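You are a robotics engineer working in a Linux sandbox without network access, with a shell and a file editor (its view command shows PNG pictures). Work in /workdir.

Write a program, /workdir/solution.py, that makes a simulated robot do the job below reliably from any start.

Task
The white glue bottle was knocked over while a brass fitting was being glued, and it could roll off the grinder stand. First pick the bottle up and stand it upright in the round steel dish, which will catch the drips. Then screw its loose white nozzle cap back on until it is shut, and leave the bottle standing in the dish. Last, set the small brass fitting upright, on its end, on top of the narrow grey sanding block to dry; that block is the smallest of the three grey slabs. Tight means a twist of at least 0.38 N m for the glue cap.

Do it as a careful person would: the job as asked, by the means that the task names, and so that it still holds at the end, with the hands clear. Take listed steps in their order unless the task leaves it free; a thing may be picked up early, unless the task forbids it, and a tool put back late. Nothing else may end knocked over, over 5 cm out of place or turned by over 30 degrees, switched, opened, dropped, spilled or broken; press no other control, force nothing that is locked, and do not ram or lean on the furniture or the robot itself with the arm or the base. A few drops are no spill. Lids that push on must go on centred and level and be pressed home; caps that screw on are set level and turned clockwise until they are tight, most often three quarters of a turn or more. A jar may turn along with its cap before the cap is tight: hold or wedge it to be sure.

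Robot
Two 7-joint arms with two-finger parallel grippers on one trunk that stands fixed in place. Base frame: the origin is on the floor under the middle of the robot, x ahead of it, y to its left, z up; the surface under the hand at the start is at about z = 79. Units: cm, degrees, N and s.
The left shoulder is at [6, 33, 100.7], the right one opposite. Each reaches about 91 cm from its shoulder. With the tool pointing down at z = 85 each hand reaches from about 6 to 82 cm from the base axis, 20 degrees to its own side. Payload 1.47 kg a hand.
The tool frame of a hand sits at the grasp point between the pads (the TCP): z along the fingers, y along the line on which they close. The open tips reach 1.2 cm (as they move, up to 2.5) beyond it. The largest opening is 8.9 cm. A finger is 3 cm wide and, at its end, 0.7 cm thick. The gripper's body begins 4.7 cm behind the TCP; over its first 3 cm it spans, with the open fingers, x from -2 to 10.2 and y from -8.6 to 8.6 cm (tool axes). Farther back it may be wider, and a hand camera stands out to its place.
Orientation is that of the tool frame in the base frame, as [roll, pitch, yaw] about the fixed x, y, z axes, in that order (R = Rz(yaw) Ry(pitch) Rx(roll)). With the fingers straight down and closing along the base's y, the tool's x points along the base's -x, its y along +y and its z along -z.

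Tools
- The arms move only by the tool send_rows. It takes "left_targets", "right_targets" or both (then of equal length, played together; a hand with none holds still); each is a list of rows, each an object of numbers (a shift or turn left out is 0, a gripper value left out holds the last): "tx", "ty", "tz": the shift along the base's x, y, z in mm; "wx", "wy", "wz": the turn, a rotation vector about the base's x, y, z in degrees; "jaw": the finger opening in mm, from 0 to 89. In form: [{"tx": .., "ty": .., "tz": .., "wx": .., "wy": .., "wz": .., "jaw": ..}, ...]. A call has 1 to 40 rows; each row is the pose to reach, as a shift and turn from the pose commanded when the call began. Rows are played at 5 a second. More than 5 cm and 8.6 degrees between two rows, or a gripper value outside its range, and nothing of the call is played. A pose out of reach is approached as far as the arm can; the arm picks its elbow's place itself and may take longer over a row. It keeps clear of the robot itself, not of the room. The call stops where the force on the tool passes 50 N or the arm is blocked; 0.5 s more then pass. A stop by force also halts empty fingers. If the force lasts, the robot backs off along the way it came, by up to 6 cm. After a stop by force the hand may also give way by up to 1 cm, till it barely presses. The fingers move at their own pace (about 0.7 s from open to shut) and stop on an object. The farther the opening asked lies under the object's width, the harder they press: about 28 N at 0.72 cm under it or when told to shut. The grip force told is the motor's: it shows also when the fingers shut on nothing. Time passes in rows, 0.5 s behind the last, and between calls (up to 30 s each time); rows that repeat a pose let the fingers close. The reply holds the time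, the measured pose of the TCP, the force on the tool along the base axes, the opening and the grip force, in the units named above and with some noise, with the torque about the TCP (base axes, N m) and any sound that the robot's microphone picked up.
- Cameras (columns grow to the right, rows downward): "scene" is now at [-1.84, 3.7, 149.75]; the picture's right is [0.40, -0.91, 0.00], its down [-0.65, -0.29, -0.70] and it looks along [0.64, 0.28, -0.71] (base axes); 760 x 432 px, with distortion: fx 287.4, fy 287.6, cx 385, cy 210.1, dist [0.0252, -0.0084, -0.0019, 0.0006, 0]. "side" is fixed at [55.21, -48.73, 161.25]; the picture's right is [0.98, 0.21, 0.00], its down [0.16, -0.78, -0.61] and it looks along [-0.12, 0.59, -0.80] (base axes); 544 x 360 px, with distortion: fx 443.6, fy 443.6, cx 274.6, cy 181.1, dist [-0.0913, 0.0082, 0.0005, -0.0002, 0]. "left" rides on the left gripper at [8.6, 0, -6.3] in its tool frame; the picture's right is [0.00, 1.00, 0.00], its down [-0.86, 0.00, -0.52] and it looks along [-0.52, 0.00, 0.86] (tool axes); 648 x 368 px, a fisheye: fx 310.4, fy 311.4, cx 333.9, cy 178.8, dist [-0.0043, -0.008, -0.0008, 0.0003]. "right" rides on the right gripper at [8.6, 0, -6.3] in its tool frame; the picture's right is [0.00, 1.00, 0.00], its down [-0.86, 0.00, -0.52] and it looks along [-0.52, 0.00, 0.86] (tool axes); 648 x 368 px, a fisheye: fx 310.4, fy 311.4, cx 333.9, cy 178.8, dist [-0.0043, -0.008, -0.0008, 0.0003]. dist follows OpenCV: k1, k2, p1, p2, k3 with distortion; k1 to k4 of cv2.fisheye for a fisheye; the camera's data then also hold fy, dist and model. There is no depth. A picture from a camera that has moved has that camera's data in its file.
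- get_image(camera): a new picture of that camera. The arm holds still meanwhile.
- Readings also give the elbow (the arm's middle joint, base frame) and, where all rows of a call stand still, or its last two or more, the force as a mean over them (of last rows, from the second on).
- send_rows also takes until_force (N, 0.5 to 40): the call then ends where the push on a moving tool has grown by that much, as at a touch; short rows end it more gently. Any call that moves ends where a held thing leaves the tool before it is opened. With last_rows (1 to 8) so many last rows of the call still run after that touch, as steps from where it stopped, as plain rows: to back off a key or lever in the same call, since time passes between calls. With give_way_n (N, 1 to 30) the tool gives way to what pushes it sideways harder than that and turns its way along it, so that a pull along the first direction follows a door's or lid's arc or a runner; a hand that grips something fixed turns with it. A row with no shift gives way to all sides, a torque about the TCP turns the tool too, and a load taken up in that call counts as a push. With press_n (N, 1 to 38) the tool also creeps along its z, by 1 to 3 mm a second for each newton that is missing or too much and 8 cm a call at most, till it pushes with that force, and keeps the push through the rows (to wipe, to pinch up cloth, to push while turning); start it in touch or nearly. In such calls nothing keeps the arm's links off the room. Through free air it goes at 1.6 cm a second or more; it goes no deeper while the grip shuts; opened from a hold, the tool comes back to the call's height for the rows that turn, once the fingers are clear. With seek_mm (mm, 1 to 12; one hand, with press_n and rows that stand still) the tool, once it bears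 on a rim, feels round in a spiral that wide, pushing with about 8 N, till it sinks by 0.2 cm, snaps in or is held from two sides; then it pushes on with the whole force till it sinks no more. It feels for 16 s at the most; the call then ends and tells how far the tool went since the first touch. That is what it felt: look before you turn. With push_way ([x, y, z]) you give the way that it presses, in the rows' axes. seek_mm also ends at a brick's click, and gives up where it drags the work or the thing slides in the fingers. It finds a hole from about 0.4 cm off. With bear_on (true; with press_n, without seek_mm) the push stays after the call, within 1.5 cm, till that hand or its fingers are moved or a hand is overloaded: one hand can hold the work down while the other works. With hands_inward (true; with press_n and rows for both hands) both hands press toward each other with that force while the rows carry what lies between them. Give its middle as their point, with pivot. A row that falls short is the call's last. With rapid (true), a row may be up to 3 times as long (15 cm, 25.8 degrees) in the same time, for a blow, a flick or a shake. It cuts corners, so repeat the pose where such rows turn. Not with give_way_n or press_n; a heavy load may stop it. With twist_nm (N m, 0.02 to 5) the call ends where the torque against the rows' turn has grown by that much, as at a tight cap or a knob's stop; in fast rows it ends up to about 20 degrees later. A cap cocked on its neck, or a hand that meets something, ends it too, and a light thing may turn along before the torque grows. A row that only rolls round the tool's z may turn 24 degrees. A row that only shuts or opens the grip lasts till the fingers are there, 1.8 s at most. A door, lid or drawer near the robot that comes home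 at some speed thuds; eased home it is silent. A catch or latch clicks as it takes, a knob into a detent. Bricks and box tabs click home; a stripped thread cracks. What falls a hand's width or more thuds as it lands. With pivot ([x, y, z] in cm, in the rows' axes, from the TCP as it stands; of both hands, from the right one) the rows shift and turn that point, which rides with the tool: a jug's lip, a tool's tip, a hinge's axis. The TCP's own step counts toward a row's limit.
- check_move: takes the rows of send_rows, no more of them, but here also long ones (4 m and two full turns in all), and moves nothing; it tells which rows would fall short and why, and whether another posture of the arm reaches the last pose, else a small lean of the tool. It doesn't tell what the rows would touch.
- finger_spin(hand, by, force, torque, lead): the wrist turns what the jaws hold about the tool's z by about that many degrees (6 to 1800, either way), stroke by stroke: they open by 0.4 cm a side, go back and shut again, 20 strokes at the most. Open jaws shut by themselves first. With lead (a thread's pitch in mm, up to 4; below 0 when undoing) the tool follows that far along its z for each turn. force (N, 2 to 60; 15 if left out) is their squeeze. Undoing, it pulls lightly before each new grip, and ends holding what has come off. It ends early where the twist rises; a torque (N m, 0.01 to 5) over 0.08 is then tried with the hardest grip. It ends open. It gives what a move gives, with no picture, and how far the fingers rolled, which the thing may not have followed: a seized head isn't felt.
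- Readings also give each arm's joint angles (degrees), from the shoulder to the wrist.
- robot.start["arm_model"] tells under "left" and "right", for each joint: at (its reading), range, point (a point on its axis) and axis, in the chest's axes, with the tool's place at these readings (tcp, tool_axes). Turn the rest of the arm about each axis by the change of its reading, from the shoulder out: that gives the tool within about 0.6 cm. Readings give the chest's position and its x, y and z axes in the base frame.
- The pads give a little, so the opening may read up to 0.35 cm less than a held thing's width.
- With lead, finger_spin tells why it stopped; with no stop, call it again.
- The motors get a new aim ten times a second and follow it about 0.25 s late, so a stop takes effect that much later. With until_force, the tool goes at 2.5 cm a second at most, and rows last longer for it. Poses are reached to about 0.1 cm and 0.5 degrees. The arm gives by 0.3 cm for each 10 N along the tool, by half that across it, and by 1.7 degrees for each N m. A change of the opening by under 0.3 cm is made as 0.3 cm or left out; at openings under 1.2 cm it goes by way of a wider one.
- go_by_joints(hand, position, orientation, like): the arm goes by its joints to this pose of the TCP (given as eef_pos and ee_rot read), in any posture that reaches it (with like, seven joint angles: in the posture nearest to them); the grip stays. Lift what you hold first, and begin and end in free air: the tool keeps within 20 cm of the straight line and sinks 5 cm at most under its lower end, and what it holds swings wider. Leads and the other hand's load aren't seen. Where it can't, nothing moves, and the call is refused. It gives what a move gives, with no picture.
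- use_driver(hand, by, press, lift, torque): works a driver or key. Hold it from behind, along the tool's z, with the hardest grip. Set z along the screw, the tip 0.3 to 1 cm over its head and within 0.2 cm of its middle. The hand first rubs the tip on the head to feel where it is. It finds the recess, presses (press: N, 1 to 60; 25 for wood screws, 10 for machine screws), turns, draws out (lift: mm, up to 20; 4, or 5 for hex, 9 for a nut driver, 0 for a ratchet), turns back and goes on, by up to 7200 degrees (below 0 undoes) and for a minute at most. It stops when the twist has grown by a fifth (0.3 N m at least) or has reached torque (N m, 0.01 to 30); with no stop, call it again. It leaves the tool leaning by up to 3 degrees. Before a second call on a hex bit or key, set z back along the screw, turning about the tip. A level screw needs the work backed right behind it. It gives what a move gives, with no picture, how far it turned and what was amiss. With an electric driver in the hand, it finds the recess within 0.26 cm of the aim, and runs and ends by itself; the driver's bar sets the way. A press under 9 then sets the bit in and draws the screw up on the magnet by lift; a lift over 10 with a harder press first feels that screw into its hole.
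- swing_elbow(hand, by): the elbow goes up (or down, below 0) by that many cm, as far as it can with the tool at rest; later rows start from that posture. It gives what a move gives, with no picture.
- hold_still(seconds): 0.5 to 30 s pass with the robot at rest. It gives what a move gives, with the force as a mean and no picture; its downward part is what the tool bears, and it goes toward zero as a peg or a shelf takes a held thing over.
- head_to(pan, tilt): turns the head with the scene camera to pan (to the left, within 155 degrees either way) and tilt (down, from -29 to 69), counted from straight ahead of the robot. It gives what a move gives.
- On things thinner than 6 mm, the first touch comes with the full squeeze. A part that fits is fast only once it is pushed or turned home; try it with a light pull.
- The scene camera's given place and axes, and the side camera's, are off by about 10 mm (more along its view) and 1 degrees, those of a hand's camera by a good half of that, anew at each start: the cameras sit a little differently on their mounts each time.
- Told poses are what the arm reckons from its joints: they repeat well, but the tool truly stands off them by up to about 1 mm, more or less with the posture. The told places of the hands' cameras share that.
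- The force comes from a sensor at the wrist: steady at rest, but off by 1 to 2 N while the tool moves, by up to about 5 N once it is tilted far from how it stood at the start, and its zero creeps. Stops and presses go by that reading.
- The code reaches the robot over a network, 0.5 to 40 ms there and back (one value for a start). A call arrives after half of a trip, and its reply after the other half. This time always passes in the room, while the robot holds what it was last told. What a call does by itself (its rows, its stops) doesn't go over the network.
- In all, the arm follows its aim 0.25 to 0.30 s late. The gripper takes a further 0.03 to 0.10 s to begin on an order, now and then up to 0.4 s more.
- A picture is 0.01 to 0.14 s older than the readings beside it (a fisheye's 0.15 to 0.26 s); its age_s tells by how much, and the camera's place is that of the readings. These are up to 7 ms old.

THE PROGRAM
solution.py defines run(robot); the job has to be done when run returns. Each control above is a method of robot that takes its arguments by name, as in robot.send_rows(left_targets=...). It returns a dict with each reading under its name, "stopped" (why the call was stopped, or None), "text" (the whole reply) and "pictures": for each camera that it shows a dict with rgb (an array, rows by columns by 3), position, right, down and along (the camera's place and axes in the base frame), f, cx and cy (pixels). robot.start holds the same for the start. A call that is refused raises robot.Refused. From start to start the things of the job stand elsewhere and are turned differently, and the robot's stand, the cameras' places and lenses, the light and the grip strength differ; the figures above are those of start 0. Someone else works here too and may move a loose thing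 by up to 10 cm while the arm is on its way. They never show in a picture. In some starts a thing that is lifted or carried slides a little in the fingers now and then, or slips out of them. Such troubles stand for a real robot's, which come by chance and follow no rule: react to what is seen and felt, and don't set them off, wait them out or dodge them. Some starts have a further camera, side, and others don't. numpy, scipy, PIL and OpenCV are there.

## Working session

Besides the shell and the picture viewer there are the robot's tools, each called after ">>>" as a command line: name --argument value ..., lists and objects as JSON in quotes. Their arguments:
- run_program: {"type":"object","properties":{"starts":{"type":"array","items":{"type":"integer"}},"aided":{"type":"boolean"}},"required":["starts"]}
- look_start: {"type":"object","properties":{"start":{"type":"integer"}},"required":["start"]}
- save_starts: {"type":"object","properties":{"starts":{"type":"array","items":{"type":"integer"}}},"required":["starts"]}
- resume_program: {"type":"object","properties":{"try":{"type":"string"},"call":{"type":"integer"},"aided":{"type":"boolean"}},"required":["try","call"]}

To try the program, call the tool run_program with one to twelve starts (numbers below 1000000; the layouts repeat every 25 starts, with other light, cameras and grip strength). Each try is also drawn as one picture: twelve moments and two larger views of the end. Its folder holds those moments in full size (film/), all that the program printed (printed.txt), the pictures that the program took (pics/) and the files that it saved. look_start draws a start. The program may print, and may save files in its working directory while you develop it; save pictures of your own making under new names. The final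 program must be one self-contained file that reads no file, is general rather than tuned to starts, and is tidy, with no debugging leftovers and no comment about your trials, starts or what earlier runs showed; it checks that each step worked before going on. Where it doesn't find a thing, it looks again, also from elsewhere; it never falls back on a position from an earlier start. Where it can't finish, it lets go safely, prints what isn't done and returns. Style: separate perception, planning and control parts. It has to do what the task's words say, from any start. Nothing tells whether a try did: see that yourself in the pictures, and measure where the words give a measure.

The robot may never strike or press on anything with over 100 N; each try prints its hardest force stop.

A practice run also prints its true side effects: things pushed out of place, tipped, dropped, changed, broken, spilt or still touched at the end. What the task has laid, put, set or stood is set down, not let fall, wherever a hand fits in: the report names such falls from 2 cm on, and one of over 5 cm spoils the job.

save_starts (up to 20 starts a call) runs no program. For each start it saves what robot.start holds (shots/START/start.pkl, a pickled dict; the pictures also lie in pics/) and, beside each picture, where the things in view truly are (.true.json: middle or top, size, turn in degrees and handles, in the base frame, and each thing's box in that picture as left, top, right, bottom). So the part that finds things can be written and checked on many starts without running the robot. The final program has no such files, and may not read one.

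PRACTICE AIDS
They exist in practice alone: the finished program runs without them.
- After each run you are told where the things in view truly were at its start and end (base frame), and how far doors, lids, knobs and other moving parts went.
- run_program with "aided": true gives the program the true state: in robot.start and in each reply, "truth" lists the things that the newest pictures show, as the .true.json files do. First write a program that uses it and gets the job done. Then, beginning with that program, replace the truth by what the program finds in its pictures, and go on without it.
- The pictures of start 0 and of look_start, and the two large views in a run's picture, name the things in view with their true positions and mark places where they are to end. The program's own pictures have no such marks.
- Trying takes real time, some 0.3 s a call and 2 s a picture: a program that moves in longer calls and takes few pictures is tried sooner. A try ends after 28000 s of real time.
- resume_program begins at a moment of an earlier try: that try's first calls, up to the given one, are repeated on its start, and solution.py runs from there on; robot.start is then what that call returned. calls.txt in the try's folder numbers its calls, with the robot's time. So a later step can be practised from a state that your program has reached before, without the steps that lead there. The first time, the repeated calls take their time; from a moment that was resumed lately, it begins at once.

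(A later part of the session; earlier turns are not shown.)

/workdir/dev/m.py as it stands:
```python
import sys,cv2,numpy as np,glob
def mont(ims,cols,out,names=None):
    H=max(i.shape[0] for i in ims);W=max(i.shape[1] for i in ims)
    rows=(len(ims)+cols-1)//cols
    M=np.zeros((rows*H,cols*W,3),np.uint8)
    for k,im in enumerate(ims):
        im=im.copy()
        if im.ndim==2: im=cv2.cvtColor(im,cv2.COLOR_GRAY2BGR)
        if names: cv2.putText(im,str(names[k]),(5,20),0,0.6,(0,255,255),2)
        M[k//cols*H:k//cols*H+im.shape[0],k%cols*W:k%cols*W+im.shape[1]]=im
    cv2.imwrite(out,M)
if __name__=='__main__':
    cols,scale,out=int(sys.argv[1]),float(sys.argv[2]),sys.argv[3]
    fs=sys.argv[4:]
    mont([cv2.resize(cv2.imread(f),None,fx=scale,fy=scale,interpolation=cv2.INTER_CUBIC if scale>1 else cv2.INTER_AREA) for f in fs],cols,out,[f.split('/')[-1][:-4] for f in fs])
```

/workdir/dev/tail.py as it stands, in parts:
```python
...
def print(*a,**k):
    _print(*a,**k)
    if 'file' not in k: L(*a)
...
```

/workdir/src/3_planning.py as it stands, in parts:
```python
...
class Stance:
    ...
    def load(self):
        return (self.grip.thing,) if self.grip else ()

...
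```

```bash
cd /workdir && cat src/3_planning.py
```

```text
# ======================================================================================
# Planning: where to grip, where to look from, and by which way to get there
# ======================================================================================

HOVER = 9.0            # the hand looks at a thing from this far before it goes in
CAP_GRIP_HEIGHT = 1.0  # on its skirt
LOOK_GAP = 5.0         # the cap is this far over the neck when both are looked at
MARGINS = (3.0, 2.3, 1.6)   # kept to everything on an arm's way: the first that leaves a way
LOW_WAYS = ((2.0, 1.0), (1.6, 4.0))   # margin and climb: a small part is carried low, so that it can't fall far
STROKE = 75            # one turn of the wrist on the cap
REST_JOINTS = np.array([0.0, -58, -5, 134, -5, 105, -125])
WORK_JOINTS = np.array([25.0, -15, 3, 108, 0, 88, 0])
LEVERS = np.array([0.8, 0.8, 0.6, 0.6, 0.3, 0.4, 0.2])   # about how far the arm sweeps for a degree of each joint
CAMERA = np.array([8.6, 0.0, -6.3])
GAZE = unit(np.array([-0.62, 0.0, 0.78]))   # a line of sight that passes clear of the fingers


def survey_poses(hand, shift):
    """Two rows of neighbouring views for the relief, then two turned ones for the calibration."""
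    views = ((35, 26, 112, 20, -5), (36, 18, 112, 10, -5), (37, 10, 112, 0, -5), (37, 2, 111, 0, -5),
             (44, -1, 115, 0, 28), (44, 6, 116, 0, 28), (44, 13, 116, 5, 28), (44, 20, 116, 10, 28),
             (40, 10, 110, 80, -5), (40, 6, 110, 170, -30))
    side = SIDE[hand]
    return [Pose([x, y * side, z], tool_axes(yaw * side, lean)).shifted(shift) for x, y, z, yaw, lean in views]


def opening_for(thing, play=2.4):
    return min(FULL_OPENING, thing.width + play)


def drawn_back(tool, distance=HOVER):
    """The tool out of a grip: straight up if it points down more or less, else back along its fingers."""
    return tool.shifted(distance * (Z if tool.tilt > 130 else -tool.axis))


def way_out(tool):
    return [drawn_back(tool, distance) for distance in np.linspace(0, HOVER, 4)]


def moved_along(tool, thing, before, after):
    """The tool pose shifted and turned as the thing was from one pose to the other."""
    centre = thing.centre(before)
    return tool.turned(swing(before.axis, after.axis), centre).shifted(thing.centre(after) - centre)


def set_at(pose, spot, axis=Z):
    """The pose with its foot on the spot and its axis this way, turned as little as that takes."""
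    return Pose(spot, rotation(swing(pose.axis, axis)) @ pose.R)


def places_on(thing, spots, tilts=(0,)):
    """Poses of the thing on the spots, turned any way, each with a cost: its spot's, and more if it is tilted."""
    return [(thing.resting(tilt, yaw, spot), cost + tilt / 10)
            for (spot, cost), tilt, yaw in itertools.product(spots, tilts, range(0, 360, 12))]


def dish_places(scene):
    middle = scene.dish_floor()
    return places_on(BOTTLE, [(middle, 0.0)] + [(middle + 0.6 * heading(yaw), 1.5) for yaw in range(0, 360, 90)])


def block_places(scene):
    along = scene.poses[BLOCK].R[:, 0]
    return places_on(FITTING, [(scene.block_top() + shift * along, 0.3 * abs(shift)) for shift in (0, -3, 3)])


def table_spots(scene, thing):
    """A few roomy spots on the table, not far from the thing, each with a cost."""
    spots = BENCH.points(TABLE_Z)[::10, ::10][scene.table[::10, ::10]]
    costs = 20 / scene.distance(spots + 2 * Z, (thing,)).clip(0.1) + length(spots - scene.poses[thing].p) / 15
    return [(spots[index], costs[index]) for index in np.argsort(costs)[:4]]


@dataclass(frozen=True)
class Grip:
    """A thing in the hand, with its pose in the tool frame."""
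    thing: Thing
    pose: Pose

    @staticmethod
    def on(thing, pose, tool):
        """The grip that comes of shutting the fingers on the thing: they draw it to their middle."""
        held = tool.inverse() @ pose
        centre, end_to_end = thing.centre(held), abs(held.axis[1]) > 0.7
        if thing is FITTING and not end_to_end and held.axis[2] > 0:   # either end can be its top
            held = held.turned(180 * Y, centre)
        held = held.turned(swing(held.axis, held.axis * (Y if end_to_end else X + Z)), centre)
        return Grip(thing, held.shifted(-centre[1] * Y))

    def tool_for(self, thing_pose):
        return thing_pose @ self.pose.inverse()


@dataclass(frozen=True)
class Stance:
    """An arm at one moment, real or planned."""
    hand: str
    tool: Pose
    opening: float
    grip: Grip = None
    joints: np.ndarray = None

    def load(self):
        return (self.grip.thing,) if self.grip else ()

    def hand_spheres(self):
        """The gripper and what it holds, in the tool frame."""
        spheres = gripper_spheres(round(self.opening, 1))
        if self.grip:
            surface = self.grip.pose(self.grip.thing.shape.surface)
            spheres = np.vstack([spheres, np.c_[surface, np.zeros(len(surface))]])
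        return spheres


def straight(start, end, step=2.5, turn=6.5):
    """Tool poses in small steps from one pose to another, without the first."""
    shift, rotvec = end.p - start.p, rotation_vector(end.R @ start.R.T)
    count = int(max(length(shift) / step, length(rotvec) / turn)) + 1
    return [Pose(start.p + part * shift, rotation(part * rotvec) @ start.R) for part in np.arange(1, count + 1) / count]


def between(a, b, sweep):
    """Joint angles in steps of at most `sweep` from a to b, without the first."""
    return np.linspace(a, b, int(length((b - a) * LEVERS) / sweep) + 2)[1:]


def join(ends, targets, is_clear):
    """A clear line of postures between the ends, or None: a tree grows from each end,
    by turns toward one of the targets and toward the other tree."""
    def grow(tree, target, most):
        branch = tree[length((np.array([each[-1] for each in tree]) - target) * LEVERS).argmin()]
        steps = list(itertools.takewhile(is_clear, between(branch[-1], target, 2.0)[:most]))
        tree += [branch + steps[:count] for count in range(len(steps), 0, -3)]
        return branch + steps

    trees = [[[end]] for end in ends]
    for turn, target in enumerate(targets):
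        own = grow(trees[turn % 2], target, 6)
        other = grow(trees[1 - turn % 2], own[-1], 60)
        if np.allclose(own[-1], other[-1]):
            return (own + other[-2::-1])[::-1 if turn % 2 else 1]
    return None


def shortened(line, passable):
    """The corners that are left of a line of postures when it takes every short cut."""
    corners, at = [line[0]], 0
    while at < len(line) - 1:
        at = next((to for to in range(len(line) - 1, at + 1, -2) if passable(line[at], line[to])), at + 1)
        corners.append(line[at])
    return corners


def grasp_pose(thing, pose, height, yaw, lean):
    """The tool pose that pinches the thing `height` up its axis, as deep in the fingers as its support allows.
    Leaning fingers take a small thing over their lower corner, where they reach deepest."""
    axes, pinch = tool_axes(yaw, lean), pose(height * Z)
    sine, cosine = np.abs(heading(lean)[1::-1])
    aside = 0 if thing is BOTTLE else min(0.5, 0.85 * sine)
    room = pinch[2] - thing.lowest(pose) - (0.4 if thing is CAP and not lean else 0.15)
    overlap = (room - (1.5 - aside) * sine) / cosine
    return Pose(pinch - np.sign(lean) * aside * axes[:, 0], axes).backed(max(0.7, finger_reach(thing.width) - overlap))


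def grasp_choices(thing, pose):
    """Tool poses that grip the thing, each with a cost for its awkwardness.
    The leans are those that the tool will have once the thing is upright."""
    lies = pose.tilt > 45
    if thing is BOTTLE:
        heights, leans = (9.5, 10.3, 11.1, 8.7), (62, 55, 69, 75, -62)
    elif lies:
        heights, leans = (1.6,), (58, 50, 42, 63, 74, 85, 105, -42, -50, -80, -105)
    else:
        heights, leans = (CAP_GRIP_HEIGHT if thing is CAP else 1.6,), (0, 15, -15, 25, -25, 35, -35)
    for height, lean in itertools.product(heights, leans):
        cost = 0.3 * abs(height - heights[0]) + min(abs(lean - leans[0]), 60) / 30
        if not lies:
            for yaw in range(0, 360, 15):
                yield grasp_pose(thing, pose, height, yaw, lean), cost
        elif pose.tilt - abs(lean) < 60:
            for end in (0, 180) if thing is FITTING else (0,):
                yaw = bearing(np.sign(lean) * pose.axis) + end
                yield grasp_pose(thing, pose, height, yaw, lean - np.sign(lean) * pose.tilt), cost
    if lies and thing is FITTING:
        for side, lean in itertools.product((90, -90), (0, 20, -20, 35, -35)):   # by its ends
            yield grasp_pose(thing, pose, heights[0], bearing(pose.axis) + side, lean), 1.0


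def rough_grasp_choices(thing, pose):
    """Grips from any side, good enough to bring a small thing out of a corner."""
    for turn, lean in itertools.product(range(0, 360, 15), (0, 20, -20, 35, -35, 50, -50, 60, -60)):
        askew = abs(heading(2 * turn)[1]) * (pose.tilt > 45)
        yield grasp_pose(thing, pose, 1.6, bearing(pose.axis) + turn, lean), 3 * askew + abs(lean) / 30


def ranked(choices):
    """The feasible ones of these (cost, choice) pairs as choices alone, the cheapest first."""
    return [choice for cost, choice in sorted(choices, key=lambda pair: pair[0]) if cost < np.inf]


def worry(clearance):
    """The cost of coming this near to something."""
    return 8 * np.exp(-clearance / 0.8) if clearance > 0.1 else np.inf


def strain(joints):
    """The cost of a posture: for being unlike the usual one, and for being near its limits."""
    limits = max(0, abs(joints[6]) - 160) / 15 + max(0, 55 - joints[3]) / 15 + max(0, 15 - abs(joints[5])) / 15
    return length((joints - WORK_JOINTS)[:6]) / 150 + limits


class Planner:
    def __init__(self, arms, scene):
        self.arms, self.scene = arms, scene
        self.dice = np.random.default_rng(0)

    def spheres(self, stance):
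        """The whole arm in the base frame."""
        links = self.arms[stance.hand].link_spheres(stance.joints)
        return np.vstack([placed(stance.hand_spheres(), stance.tool), links])

    def clearance(self, spheres, ignore=(), other_arm=None, grace=0.0):
        """The smallest gap between each set of spheres and anything else. The other arm is given more room;
        the table and the block, which are known well, count as farther by `grace`."""
        centres, radii = spheres[..., :3], spheres[..., 3]
        to_support = self.scene.distance_to_supports(centres) - radii
        to_the_rest = self.scene.distance(centres, (*ignore, BLOCK)) - radii
        gaps = np.minimum(to_the_rest, to_support + grace * (to_support > -0.5))
        if other_arm is not None:
            gaps = np.minimum(gaps, (sphere_distance(centres, other_arm) - radii) / 2)
        return gaps.min(-1)

    def hand_clearance(self, stance, tools, ignore=(), other_arm=None):
        """The clearance of the gripper and its load at each of the tool poses."""
        spheres = np.array([placed(stance.hand_spheres(), tool) for tool in tools])
        return self.clearance(spheres, ignore + stance.load(), other_arm, grace=2.5)

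    def trace(self, stance, tools, other_arm=None):
        """Follow tool poses as the arm would. Gives the stance at the end, or None if
        one is out of reach, and the clearance of the links at each."""
        arm, joints, clearances = self.arms[stance.hand], stance.joints, np.full(len(tools), -np.inf)
        for index, tool in enumerate(tools):
            joints = arm.solve(tool, joints)
            if joints is None:
                return None, clearances
            clearances[index] = self.clearance(arm.link_spheres(joints), stance.load(), other_arm)
        return replace(stance, tool=tools[-1], joints=joints), clearances

    def onward(self, stance, tool):
        """The stance after a straight move to a tool pose nearby, or None."""
        return self.trace(stance, straight(stance.tool, tool))[0]

    def at_joints(self, stance, joints):
        return replace(stance, tool=self.arms[stance.hand].forward(joints)[0], joints=joints)

    def in_the_open(self, stance, other_arm, margin):
        """If the arm is in a tight spot, the clearest stance a short straight move away; else the stance itself."""
        def clearance(each):
            return self.clearance(self.spheres(each), stance.load(), other_arm)

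        best, least = stance, clearance(stance) - 0.2
        for direction in (Z, -stance.tool.axis, -X):
            there = stance
            for _ in range(6):
                there = self.onward(there, there.tool.shifted(2 * direction)) if clearance(best) < margin else None
                if not there or clearance(there) < least:
                    break
                if clearance(there) > clearance(best) + 0.3:
                    best = there
        return best

    def way(self, stance, goal, other_arm, margin, climb=np.inf):
        """Joint angles that lead to `goal` with a margin to everything, less of it near the ends; or None.
        The tool rises by no more than `climb` over the higher end."""
        def clearance(joints):
            there = self.at_joints(stance, joints)
            drips = stance.load() == (BOTTLE,) and (there.tool @ stance.grip.pose).tilt > 100
            if drips or there.tool.p[2] > ceiling:
                return -np.inf
            return self.clearance(self.spheres(there), stance.load(), other_arm)

        def is_clear(joints):
            return clearance(joints) >= min(margin, *(at_ends - 0.3 + 0.06 * length((ends - joints) * LEVERS)))

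        def passable(a, b):
            return all(map(is_clear, self.dice.permutation(between(a, b, 2.0))))

        ends = np.array([stance.joints, goal])
        ceiling = max(self.at_joints(stance, joints).tool.p[2] for joints in ends) + climb
        at_ends = np.array([clearance(joints) for joints in ends])
        if passable(*ends):
            return ends
        on_line = ends[0] + self.dice.uniform(-0.2, 1.2, (1000, 1)).clip(0, 1) * (ends[1] - ends[0])
        aside = self.dice.normal(size=(1000, 7)) * np.linspace(4, 22, 1000)[:, None] / LEVERS
        line = join(ends, (on_line + aside).clip(*self.arms[stance.hand].limits), is_clear)
        if line is None:
            return None
        corners = shortened(line, passable)[::-1]
        line = [corners[0], *(joints for a, b in zip(corners, corners[1:]) for joints in between(a, b, 2.0))]
        return shortened(line, passable)[::-1]

    def posture(self, hand, goal):
        """The joints with which the arm would arrive at the goal from its usual posture, or None."""
        arm = self.arms[hand]
        joints = arm.rolled(WORK_JOINTS, goal)
        for tool in straight(arm.forward(joints)[0], goal, step=12, turn=20):
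            joints = arm.solve(tool, joints, any_roll=True)
            if joints is None:
                return None
        return joints if abs(joints[6]) < arm.limits[1, 6] else None

    def assess(self, stance, tools, ignore=(), other_arm=None):
        """The cost of passing through these tool poses and the stance at the first, or else (inf, None)."""
        cost = worry(self.hand_clearance(stance, tools, ignore, other_arm).min())
        joints = None if cost == np.inf else self.posture(stance.hand, tools[0])
        if joints is None:
            return np.inf, None
        stance = replace(stance, tool=tools[0], joints=joints)
        last, link_clearance = self.trace(stance, tools, other_arm)
        if last is None:
            return np.inf, None
        return cost + strain(joints) + strain(last.joints) + worry(link_clearance.min()), stance

    def grasps(self, hand, thing, ignore=(), choices=grasp_choices):
        """The ways for this hand to grip the thing where it is, as (cost, stance at the grip)."""
        found = []
        for tool, awkwardness in choices(thing, self.scene.poses[thing]):
            cost, stance = self.assess(Stance(hand, tool, opening_for(thing)), way_out(tool), (thing, *ignore))
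            if stance:
                found.append((cost + awkwardness, stance))
        return sorted(found, key=lambda item: item[0])

    def cap_grasps(self, turning):
        """Stances in which to grip the cap along its axis, the best first, if the hand is to go on to `turning`."""
        return ranked((cost + length(stance.joints - turning.joints) / 150, stance)
                      for cost, stance in self.grasps(turning.hand, CAP)
                      if angle_between(-stance.tool.axis, self.scene.poses[CAP].axis) < 3)

    def placings(self, hand, grip, places, support):
        """The ways to set the held thing in one of the places and to draw back, as (cost, stance at the place)."""
        found = []
        for place, awkwardness in places:
            tool = grip.tool_for(place)
            holding = Stance(hand, tool, grip.thing.width, grip)
            above = [tool.shifted(rise * Z) for rise in (0.5, 2.5, 5)]
            cost, stance = self.assess(holding, above, (support,))
            if stance:
                empty = Stance(hand, tool, opening_for(grip.thing, 1.2))
                cost += worry(self.hand_clearance(empty, way_out(tool), (grip.thing,)).min())
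                found.append((cost + awkwardness, replace(stance, tool=tool)))
        return sorted((item for item in found if item[0] < np.inf), key=lambda item: item[0])

    def carries(self, thing, places, support=None, choices=grasp_choices):
        """Stances in which to grip the thing so that it can then be set in one of the places, the best first."""
        found = []
        for hand in SIDE:
            known = {}
            for cost, stance in self.grasps(hand, thing, choices=choices):
                grip = Grip.on(thing, self.scene.poses[thing], stance.tool)
                kind = tuple(np.round(np.r_[grip.pose.p, grip.pose.axis], 1))
                if kind not in known:
                    known[kind] = self.placings(hand, grip, places, support)[:8] if len(known) < 40 else []
                if known[kind]:
                    later = min(more + length(stance.joints - end.joints) / 150 for more, end in known[kind])
                    found.append((cost + later, stance))
        return ranked(found)

    def handy_places(self, thing):
        """Places in which the thing, as it lies, can be gripped at the slant that it takes to stand it up."""
        places = []
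        for (spot, cost), yaw in itertools.product(table_spots(self.scene, thing), range(0, 360, 30)):
            pose = thing.resting(self.scene.poses[thing].tilt, yaw, spot)
            slanted = way_out(grasp_pose(thing, pose, 1.6, yaw, -50))
            stances = [Stance(hand, slanted[0], opening_for(thing)) for hand in SIDE]
            cost += min(self.assess(stance, slanted, (thing,))[0] for stance in stances)
            places.append((pose, cost))
        return [place for place in places if place[1] < np.inf]

    def screwings(self):
        """Pairs of stances, the best first: one hand on the cap at the start of a stroke, the other on the bottle."""
        neck, found = self.scene.neck(), []
        for turner in SIDE:
            holds = [item for item in self.grasps(OTHER[turner], BOTTLE, (CAP,)) if item[1].tool.R[2, 0] < 0][:30]
            for yaw in range(0, 360, 15):
                first = grasp_pose(CAP, neck, CAP_GRIP_HEIGHT, yaw, 0)
                sweep = [first.shifted(6 * Z)] + [first.turned(-k / 4 * STROKE * Z, first.p) for k in range(5)]
                cost, turning = self.assess(Stance(turner, first, opening_for(CAP, 1.0)), sweep, (BOTTLE, CAP))
                if turning:
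                    gripper = turning.hand_spheres()
                    swept = np.vstack([self.spheres(turning), *(placed(gripper, tool) for tool in sweep)])
                    sight = capsule(neck(Z), sweep[0](CAMERA), 1.2)
                    for hold_cost, holding in holds:
                        holder = self.spheres(holding)
                        gaps = [(sphere_distance(each[:, :3], holder) - each[:, 3]).min() for each in (swept, sight)]
                        crowding = worry(gaps[0]) + worry(gaps[1] + 1)
                        found.append((cost + hold_cost + crowding, (replace(turning, tool=first), holding)))
        return ranked(found)

    def screwing(self):
        """The best of those pairs in which the holding hand can get past the other while that waits over the neck."""
        pairs = self.screwings()
        for turning, holding in pairs[:48:3]:
            waiting = self.onward(turning, turning.tool.shifted(LOOK_GAP * Z))
            before = self.onward(holding, drawn_back(holding.tool))
            parked = self.at_joints(holding, REST_JOINTS)
            if waiting and before and self.way(parked, before.joints, self.spheres(waiting), MARGINS[0]) is not None:
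                return turning, holding
        if not pairs:
            raise NoWay("there is no room for both hands at the bottle")
        return pairs[0]

    def lookouts(self, stance, things, other_arm, used=()):
        """Stances in which this hand's camera has a free view of the things, unlike the `used` ones; best first."""
        poses, found = self.scene.poses, []
        aim = np.mean([thing.centre(poses[thing]) for thing in things], 0)
        for yaw, lean, distance in itertools.product(range(0, 360, 30), (-20, 0, 20), (25, 32, 39)):
            axes = tool_axes(yaw, lean)
            tool = Pose(aim - axes @ (CAMERA + distance * GAZE), axes)
            cost, there = self.assess(stance, [tool], (), other_arm)
            if there:
                cost += worry(self.clearance(self.spheres(there), (), other_arm) / 3)
                for thing in things:
                    surface = poses[thing](thing.shape.surface)
                    cost += 6 * self.scene.hides(thing, surface, tool(CAMERA), other_arm).mean()
                cost += sum(max(0, 5 - length(tool(CAMERA) - old.tool(CAMERA)) / 4) for old in used)
                found.append((cost + length(there.joints - stance.joints) / 300 + distance / 30, there))
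        return ranked(found)
```

```bash
cd /workdir/runs/024_start461/pics && python3 ../../../dev/m.py 3 0.75 /tmp/a.png 263_left.png 267_left.png 359_left.png 363_left.png 374_left.png 377_left.png 471_right.png 475_right.png 483_right.png 487_right.png 495_right.png; for f in 267_left 363_left 374_left 377_left 475_right 483_right 487_right; do python3 -c "
import json;d=json.load(open('$f.json'));print('$f',d['position'],d['along'])"; done
```

```text
267_left [60.72, -2.03, 91.32] [-0.0996, 0.0281, -0.9947]
363_left [51.02, 8.42, 84.08] [0.4093, -0.7211, -0.559]
374_left [64.83, -2.37, 94.74] [0.813, 0.1679, -0.5576]
377_left [67.39, -2.89, 92.66] [0.8471, 0.3615, -0.3896]
475_right [51.41, 8.56, 84.09] [0.4126, -0.72, -0.5581]
483_right [64.99, -2.45, 94.67] [0.8134, 0.1724, -0.5556]
487_right [64.56, -2.46, 93.14] [0.8858, 0.1875, -0.4244]
```

View /tmp/a.png

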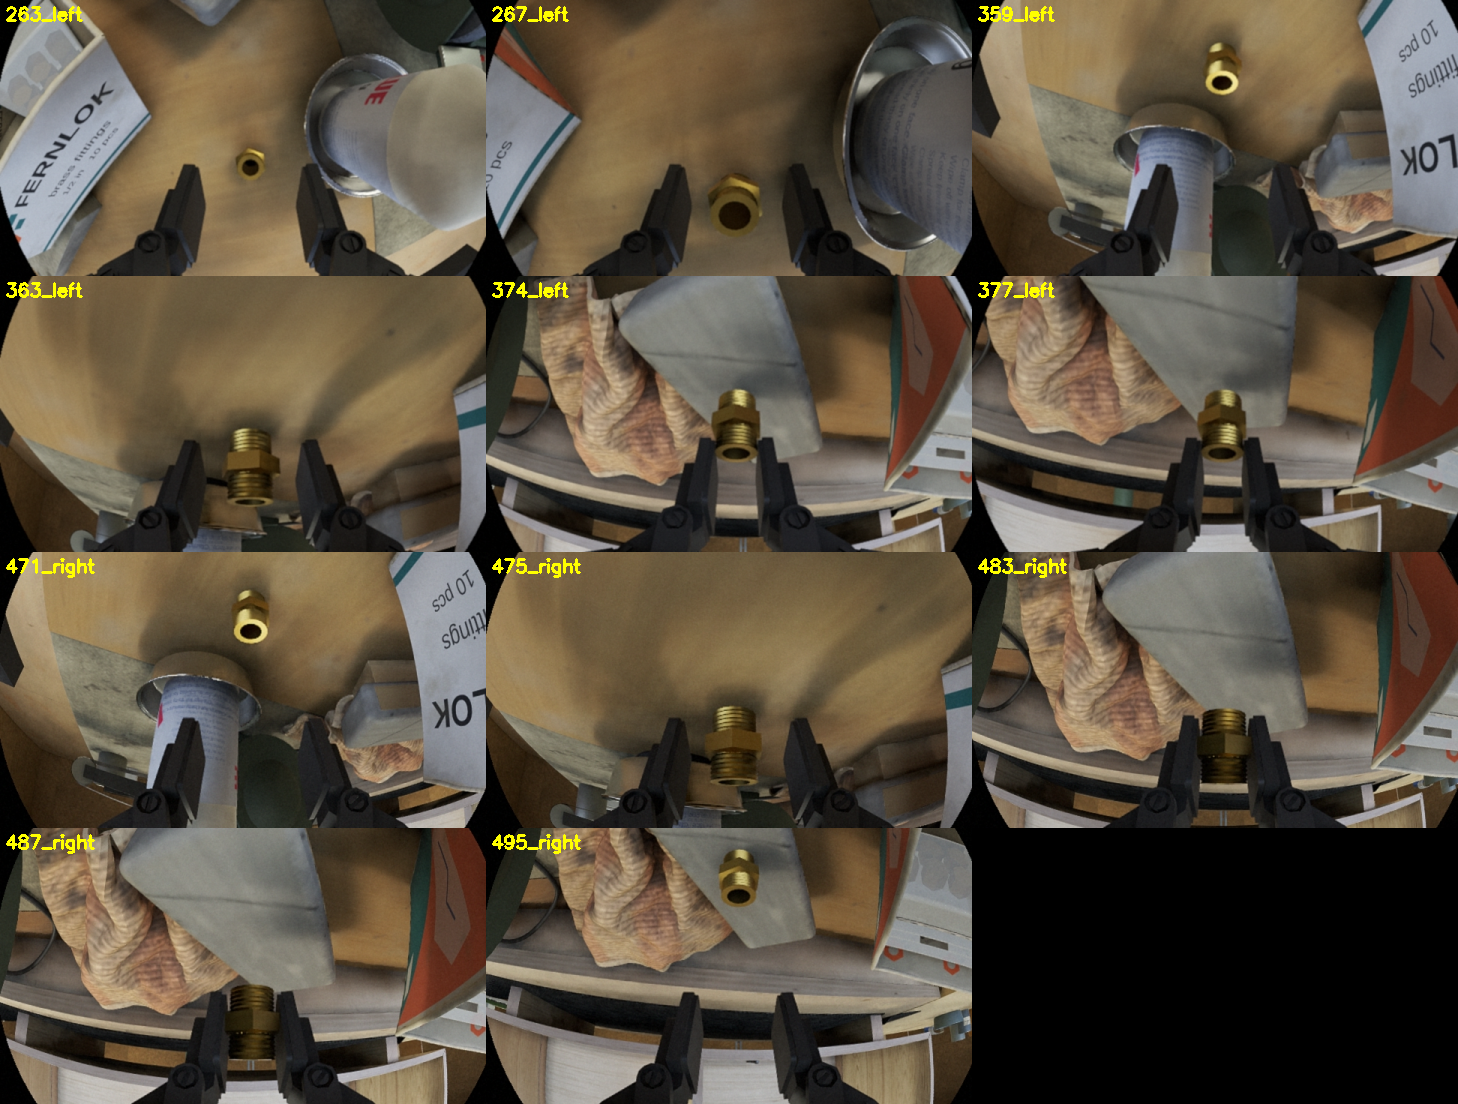

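```bash
cd /workdir && cat src/2b_find.py src/4_control.py; cat dev/common.py | head -60
```

```text
@dataclass
class Sighting:
    """A fitted pose, and how well the pictures bear it out (about 0.3 by chance, 1 at best)."""
    pose: Pose
    merit: float


def scan_edges(shape, pose, views, frame, reach, hidden):
    """Edge strength across the projected outline, every half pixel up to `reach` pixels to each side;
    by how many pixels each outline point moves for a shift or turn about the axes of `frame`;
    and the number of outline points, seen or not."""
    offsets = np.arange(-reach - 0.5, reach + 0.75, 0.5)[:, None]
    strengths, gains, total = [np.zeros((0, len(offsets) - 2))], [np.zeros((0, 6))], 0
    for view in views:
        eye = pose.inverse()(view.pose.p)
        points, directions = shape.outline(eye, max(0.04 * shape.radius, length(eye - shape.middle) / 70))
        points, directions = pose(points), directions @ pose.R.T
        seen = view.sees(points) & ~hidden(view, points)
        if not seen.any():
            continue
        total += len(points)
        points, directions = points[seen], directions[seen]
        pixels = view.project(points)
        slopes = np.stack([100 * (view.project(points + 0.01 * axis) - pixels) for axis in (X, Y, Z)], -1)
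        along = unit(np.einsum("nij,nj->ni", slopes, directions))
        across = along[:, ::-1] * [1, -1]
        lines = sum(sample(view.smooth, (pixels + step * along)[:, None] + offsets * across[:, None])
                    for step in (-1.5, 0, 1.5)) / 3
        strengths.append(length(lines[:, 2:] - lines[:, :-2]) / (lines.mean((1, 2))[:, None] + 30))
        pull = np.einsum("ni,nij->nj", across, slopes)
        gains.append(np.c_[pull @ frame, np.radians(np.cross(points - pose(shape.middle), pull)) @ frame])
    return np.vstack(strengths), np.vstack(gains), total


def fit_outline(shape, guess, views, doubt, hidden, frame=np.eye(3)):
    """Fit the shape's outline to the edges in the views.
    `doubt` says how far the guess may be off: three shifts and three turns, in the axes of `frame`."""
    doubt = np.array(doubt, float)

    def moved(change):
        shift, turn = frame @ (change * doubt)[:3], frame @ (change * doubt)[3:]
        return guess.turned(turn, guess(shape.middle)).shifted(shift)

    change, trials = np.zeros(6), np.random.default_rng(0).normal(size=(700, 6))
    trials[0] = 0
    for spread, blur, reach in ((1.0, 4.0, 40), (0.35, 2.0, 16), (0.12, 1.0, 8)):
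        strength, gain, _ = scan_edges(shape, moved(change), views, frame, reach, hidden)
        if len(gain) < 12:
            return Sighting(guess, 0.0)
        evidence = ndimage.gaussian_filter1d(strength / (strength + 0.08), 2 * blur, axis=1)
        index = np.rint(2 * (reach + (spread * trials * doubt) @ gain.T)).astype(int).clip(0, 4 * reach)
        change = change + spread * trials[evidence[np.arange(len(gain)), index].sum(1).argmax()]

    for window in (2.5, 1.5, 1.0, 1.0):
        strength, gain, total = scan_edges(shape, moved(change), views, frame, 6, hidden)
        if len(gain) < 12:
            return Sighting(guess, 0.0)
        left, level, right = strength[:, :-2], strength[:, 1:-1], strength[:, 2:]
        offsets = np.arange(-5.5, 5.75, 0.5) + 0.25 * (right - left) / (2 * level - left - right).clip(1e-6)
        weights = ((level >= left) & (level > right)) * level / (level + 0.08) / (1 + (offsets / window) ** 2) ** 2
        best = (np.arange(len(gain)), weights.argmax(1))
        weight, miss, gain = weights[best], offsets[best].clip(-6, 6), gain * doubt
        change = change + np.linalg.solve(gain.T * weight @ gain + np.eye(6), gain.T @ (weight * miss) - change)
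    hits = (np.abs(miss) < 1.2) & (level[best] > 0.03) & (level[best] >= 0.7 * strength[:, 7:-7].max(1))
    return Sighting(moved(change), hits.sum() / max(len(hits), 0.3 * total))


def bore_shows(pose, views):
    """Whether the fitting's dark bore is seen where its upper end should be."""
    ring = np.array([heading(yaw) for yaw in range(0, 360, 30)])
    points = pose(FITTING.shape.height * Z + np.array([0.25 * ring, 0.85 * ring]))
    tones = [np.median(sample(view.smooth, view.project(points))[..., 0], 1)
             for view in views if view.sees(points[0, 0])]
    return bool(tones) and np.median([bore / (rim + 1) for bore, rim in tones]) < 0.6


def fit_resting(thing, guess, views, hidden, doubt=0.5):
    """Fit a thing that lies or stands on a level support, in the views nearest to it."""
    centre = thing.centre(guess)
    views = sorted((view for view in views if view.sees(guess(thing.shape.surface)).any()),
                   key=lambda view: length(view.pose.p - centre))[:20 if thing is BLOCK else 6]
    height_doubt = 0.6 if thing is BLOCK else 0.06
    yaw_doubt = 50 / thing.shape.radius if guess.tilt > 45 or thing is BLOCK else 0
    return fit_outline(thing.shape, guess, views, doubt * np.array([1, 1, height_doubt, 0, 0, yaw_doubt]), hidden)


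def refits(thing, pose, views, hidden):
    """Sightings of a thing at its last pose, and near it."""
    return [fit_resting(thing, pose, views, hidden, doubt) for doubt in (0.12, 0.5)]


def fit_held(thing, tool, pose, views, hidden):
    """Sightings of a thing that was at `pose` in the fingers and may since have turned or slid, most likely down."""
    turn = min(14, 60 / thing.shape.height)
    for slide in itertools.product((0, -1, 1), repeat=3):
        guess = pose.turned(slide[1] * turn * Y, 1.5 * Z).shifted([0.7 * slide[0], 0, 0.7 * slide[2]])
        sighting = fit_outline(thing.shape, tool @ guess, views, (0.3, 0.08, 0.3, 1, turn / 3, 1), hidden, tool.R)
        fitted = tool.inverse() @ sighting.pose
        shift = tool.R @ (thing.centre(fitted) - thing.centre(pose))
        change = length(shift) + angle_between(fitted.axis, pose.axis) / turn
        yield Sighting(fitted, sighting.merit - 0.04 * change - 0.1 * length([*shift[:2], max(shift[2], 0)]))


def top_view(thing, views, grid, z):
    """How strongly each cell at height `z` looks like the thing, in nearly all views that see it."""
    layers, points = [], grid.points(z)
    for view in views:
        tones = np.log(view.smooth + 8)
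        if thing.colour:
            cue = tones @ np.array(thing.colour, np.float32)
        else:
            cue = cv2.morphologyEx(tones[..., 2], cv2.MORPH_GRADIENT, np.ones((3, 3))).clip(0, 0.8)
        cue -= np.median(cue[view.clear > 0])
        layers.append(np.where(view.sees(points), sample(cue, view.project(points)), np.inf))
    count = np.isfinite(layers).sum(0)
    lowest = np.take_along_axis(np.sort(layers, 0), (count // 4)[None], 0)[0]
    return np.where(count > 0, lowest, 0).astype(np.float32)


def contrast_map(picture, step, section):
    """How far the cells under `section` stand out from those round it, on its weaker sides."""
    gap = ndimage.distance_transform_edt(~ndimage.binary_fill_holes(section)) * step
    rows, columns = np.indices(section.shape) - len(section) // 2
    sector = np.floor(np.arctan2(rows, columns) / (2 * np.pi) * 6) % 6
    contrasts = []
    for k in range(6):
        inside, around = (mask & (sector == k) for mask in (section, (gap > 0.5) & (gap < 1.5)))
        contrasts.append(cv2.filter2D(picture, -1, inside / max(inside.sum(), 1) - around / around.sum()))
    return np.sort(contrasts, 0)[:4].mean(0)


def propose(thing, rest, picture, grid, allowed):
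    """The cells and yaws at which a top view looks most like the thing at this rest, with their contrasts."""
    tilt, level = rest
    half = grid.step * np.ceil((max(thing.shape.radius, thing.shape.height / 2) * 1.15 + 1.5) / grid.step)
    patch = Grid((-half, -half), (half, half), grid.step).points(level)
    yaws = np.arange(0, 360, 10 if half > 6 else 30) if tilt or thing is BLOCK else [0]
    sections = [thing.shape.distance(thing.resting(tilt, yaw, np.zeros(3)).inverse()(patch)) < 0.05 for yaw in yaws]
    contrast = np.array([contrast_map(picture, grid.step, section) for section in sections])
    best = np.where(allowed, contrast.max(0), 0)
    peaks = np.argwhere((best == ndimage.maximum_filter(best, int(half / grid.step))) & (best > 0.5 * thing.contrast))
    peaks = sorted(map(tuple, peaks), key=lambda cell: -best[cell])[:4]
    return [(cell, yaws[contrast[(..., *cell)].argmax()], best[cell]) for cell in peaks]


def search_round(thing, views, grid, support, allowed, hidden, relief=None):
    """Sightings of a round thing, in any of its rests, on a support at the given height.
    A relief that still holds the thing helps to make it stand out."""
    for tilt, level in thing.rests:
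        picture = top_view(thing, views, grid, support + level)
        if relief is not None:
            picture += np.float32(thing.contrast) * (relief[BENCH.cells(grid.xy)] > support + level)
        for cell, yaw, contrast in propose(thing, (tilt, level), picture, grid, allowed):
            for turn in (0, 180) if tilt else (0,):
                guess = thing.resting(tilt, yaw + turn, np.r_[grid.xy[cell], support])
                sighting = fit_resting(thing, guess, views, hidden)
                if thing is FITTING and not tilt:
                    sighting.merit *= 1.3 if bore_shows(sighting.pose, views) else 0.5
                yield Sighting(sighting.pose, sighting.merit * min(1, contrast / thing.contrast))


def search_block(views, relief, hidden):
    """Sightings of the block, as a grey plateau of its size in the relief."""
    height = ndimage.median_filter(np.nan_to_num(relief, nan=TABLE_Z), 3)
    raised = (height > TABLE_Z + BLOCK.shape.height - 1) & (height < TABLE_Z + 3 * BLOCK.shape.height)
    picture = top_view(BLOCK, views, BENCH, height) - np.float32(0.3) * ~raised
    underside = ndimage.median_filter(height, 9) - BLOCK.shape.height - 0.4
    for cell, yaw, _ in propose(BLOCK, BLOCK.rests[0], picture, BENCH, raised):
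        yield fit_resting(BLOCK, BLOCK.resting(0, yaw, np.r_[BENCH.xy[cell], underside[cell]]), views, hidden)


def best_of(sightings, least=0.5):
    """The pose of the best sighting, or None if even that is doubtful."""
    best = max(sightings, key=lambda sighting: sighting.merit, default=None)
    return best.pose if best and best.merit >= least else None


# ======================================================================================
# Control: the robot's calls and readings
# ======================================================================================

class Rig:
    """The robot with its latest readings, and what its hands hold."""

    ROWS_PER_CALL = 26
    SQUEEZE = 1.15

    def __init__(self, robot):
        self.robot, self.readings = robot, dict(robot.start)
        self.grips = dict.fromkeys(SIDE)

    def call(self, control, **arguments):
        """Use a control; gives the reason why it stopped early, or None."""
        try:
            reply = getattr(self.robot, control)(**arguments)
        except self.robot.Refused as refusal:
            raise Setback(f"the robot refused {control}: {refusal}") from refusal
        self.readings.update(reply)
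        return reply.get("stopped")

    def tool(self, hand):
        axes = Rotation.from_euler("xyz", self.readings[f"{hand}_ee_rot"], degrees=True).as_matrix()
        return Pose(self.readings[f"{hand}_eef_pos"], axes)

    def opening(self, hand):
        return self.readings[f"{hand}_width"]

    def stance(self, hand):
        joints = np.array(self.readings[f"{hand}_joint angles"])
        return Stance(hand, self.tool(hand), self.opening(hand), self.grips[hand], joints)

    def picture(self, hand):
        self.call("hold_still", seconds=0.5)
        self.check_grips()
        self.call("get_image", camera=hand)
        return self.readings["pictures"][hand]

    def lift_force(self, hand):
        """The upward force on the tool at rest."""
        self.call("hold_still", seconds=0.6)
        return self.readings.get(f"{hand}_mean force", self.readings[f"{hand}_ft_force"])[2]

    def twist(self, hand):
        """The torque on the tool about the vertical."""
        return self.readings[f"{hand}_moment"][2]

    def check_grips(self):
        for hand, grip in self.grips.items():
            if grip and not 0.3 - self.SQUEEZE < self.opening(hand) - grip.thing.width < 1.4:
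                self.grips[hand] = None
                raise Setback(f"the {grip.thing.name} is not in the {hand} hand")

    def rows(self, hand, tools):
        start = self.tool(hand)
        steps = [np.r_[10 * (tool.p - start.p), rotation_vector(tool.R @ start.R.T)] for tool in tools]
        return {f"{hand}_targets": [dict(zip(("tx", "ty", "tz", "wx", "wy", "wz"), step.tolist())) for step in steps]}

    def follow(self, hand, tools, **options):
        """Send the hand through the tool poses; gives the reason why it stopped early, or None."""
        for first in range(0, len(tools), self.ROWS_PER_CALL):
            if first and not self.is_at(hand, tools[first - 1]):
                return "it fell short"
            stopped = self.call("send_rows", **self.rows(hand, tools[first:first + self.ROWS_PER_CALL]), **options)
            self.check_grips()
            if stopped:
                return stopped
        return None

    def is_at(self, hand, goal):
        tool = self.tool(hand)
        return length(tool.p - goal.p) < 1.0 and length(rotation_vector(tool.R @ goal.R.T)) < 2.0

    def move(self, hand, tools, **options):
        """Like `follow`, for a move that has to get to its end."""
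        stopped = self.follow(hand, tools, **options)
        if stopped or not self.is_at(hand, tools[-1]):
            raise Setback(f"the {hand} hand did not get through its move: {stopped or 'it fell short'}")

    def slide_to(self, hand, goal, step=2.5, **options):
        self.move(hand, straight(self.tool(hand), goal, step), **options)

    def lower_to_touch(self, hand, depth, force):
        """Go down slowly; tells whether something was met within `depth`."""
        tool = self.tool(hand)
        return bool(self.follow(hand, straight(tool, tool.shifted(-depth * Z), step=0.12), until_force=force))

    def turn(self, hand, about, angle, step, **options):
        """Turn clockwise about the vertical through a point; gives the reason for an early stop, or None."""
        tool, count = self.tool(hand), int(np.ceil(abs(angle) / step))
        return self.follow(hand, [tool.turned(-angle * (k + 1) / count * Z, about) for k in range(count)], **options)

    def take_posture(self, stance):
        """Go to a stance nearby by the joints; tells whether the robot agreed to."""
        angles = Rotation.from_matrix(stance.tool.R).as_euler("xyz", degrees=True)
        try:
            stopped = self.call("go_by_joints", hand=stance.hand, position=stance.tool.p.tolist(),
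                                orientation=angles.tolist(), like=stance.joints.tolist())
        except Setback:
            return False
        self.check_grips()
        if stopped:
            raise Setback(f"the {stance.hand} hand did not get through its move: {stopped}")
        return True

    def set_opening(self, hand, opening):
        self.grips[hand] = None
        if abs(self.opening(hand) - opening) > 0.2:
            self.call("send_rows", **{f"{hand}_targets": [{"jaw": 10 * opening}]})

    def grip(self, hand, thing, pose):
        self.set_opening(hand, thing.width - self.SQUEEZE)
        self.grips[hand] = Grip.on(thing, pose, self.tool(hand))
        self.check_grips()


import sys,glob,pickle,time,os,json
sys.path.insert(0,'/workdir/dev')
from m import mont
exec(''.join(open(f).read() for f in sorted(glob.glob('/workdir/src/*.py'))))
np.set_printoptions(precision=2,suppress=True,linewidth=200)
def rpy(a): return Rotation.from_euler('xyz',a,degrees=True).as_matrix()
def survey(run,cal=True):
    S=pickle.load(open(f'/workdir/runs/{run}/survey.pkl','rb')); V=[]; T={}
    for h,pic,st in S:
        V.append(View(h,pic,Pose(st[h+'_eef_pos'],rpy(st[h+'_ee_rot'])),st[h+'_width'],np.zeros(6),np.array([[0,0,0,1.]])))
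        T.update({t['name']:t for t in st['truth']})
    f=f'/workdir/runs/{run}/cal.pkl'
    if not os.path.exists(f):
        t=time.time(); M={h:calibrate([v for v in V if v.hand==h]) for h in SIDE}; t1=time.time()
        H=measure_relief(V); print(run,M,t1-t,time.time()-t1); pickle.dump((M,H),open(f,'wb'))
    M,H=pickle.load(open(f,'rb'))
    for v in V: v.remount(M[v.hand])
    return V,H,T
def hm(H,k=3):
    im=cv2.applyColorMap(np.clip((np.nan_to_num(H)-78)*7,0,255).astype(np.uint8),cv2.COLORMAP_TURBO); im[np.isnan(H)]=0
    return cv2.resize(im[::-1,::-1],None,fx=k,fy=k,interpolation=0)
RUNS=['011_start19','011_start8','011_start2','011_start21']
N={BOTTLE:'wood glue bottle',CAP:'glue cap',FITTING:'brass fitting',DISH:'steel parts dish',BLOCK:'grey sanding block'}
def overlay(s,P,v,size=300,zoom=1.25):
    c=P(s.middle); u=v.project(c); half=int(310*zoom*max(s.radius,s.height/2)/length(v.pose.p-c))+4; k=size/(2*half)
    M=np.array([[k,0,size/2-k*u[0]],[0,k,size/2-k*u[1]]]); src=v.rgb[...,::-1].copy(); src[...,0][v.clear==0]=150
    im=cv2.warpAffine(src,M,(size,size),flags=cv2.INTER_CUBIC)
    p,d=s.outline(P.inverse()(v.pose.p),0.1*s.radius+0.1)
    for q in v.project(P(p)): cv2.circle(im,tuple(np.rint(M@[*q,1]).astype(int).tolist()),1,(0,0,255),-1)
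    return im
def desc(st):
    sw=swing(-Z,st.tool.axis); c=np.r_[0,0,0,sw[:2],bearing((rotation(-sw)@st.tool.R@TOOL_DOWN)[:,0])]; return f"{st.hand[0]} p{st.tool.p.round(1)} yaw{c[5]:.0f} lean{np.hypot(c[3],c[4])*-np.sign(st.tool.R[2,0]):.0f} q{st.joints.round().astype(int)}"
def planner(r):
    st=pickle.load(open(f'runs/{r}/survey.pkl','rb'))[0][2]; arms={h:Arm(st,h) for h in SIDE}
    P,H=pickle.load(open(f'runs/{r}/scene.pkl','rb')); S=Scene(); S.set_relief(H+0.3); S.poses={t:Pose(*P[t.name]) for t in N}
    return Planner(arms,S),S
def load_view(f,mounts=None):
    h,pic,st,mount,oa,poses=pickle.load(open(f,'rb'))
    if mounts is not None: mount=mounts[h]
    v=View(h,pic,Pose(st[h+'_eef_pos'],rpy(st[h+'_ee_rot'])),st[h+'_width'],np.zeros(6) if mount is None else mount,oa)
    v.st=st; v.poses={t:Pose(*poses[t.name]) for t in N if t.name in poses}; v.truth={t['name']:t for t in st.get('truth') or []}
    return v
def run_survey(run,c):
    """views of the survey that ended at call c, cached relief"""
    d=f'/workdir/runs/{run}/'; M,P,H=pickle.load(open(d+f'scene{c:03d}.pkl','rb'))
    prev=max([0]+[int(f[-7:-4]) for f in glob.glob(d+'scene???.pkl') if int(f[-7:-4])<c])
    fs=[f for f in sorted(glob.glob(d+'v???.pkl')) if prev<int(f[-7:-4])<=c]
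    V=[load_view(f,M) for f in fs]; V=[v for v in V if v.st[v.hand+'_width']<1]
    f=d+f'relief{c:03d}.pkl'
    if not os.path.exists(f): pickle.dump(measure_relief(V),open(f,'wb'))
    T={}
    for v in V: T.update(v.truth)
    return V,pickle.load(open(f,'rb')),T
class _Robot:
    class Refused(Exception): pass
def job_at(run,c):
    st=pickle.load(open(f'/workdir/runs/{run}/state{c:03d}.pkl','rb')); r=_Robot(); r.start=st['readings']; j=Job(r); j.mounts=st['mounts']; j.scene.table=st.get('table',j.scene.table)
    j.scene.set_relief(st['relief']+0.3); j.scene.poses={t:Pose(*st['poses'][t.name]) for t in N if t.name in st['poses']}
    return j
def worst(pl,A,ignore=()):
```

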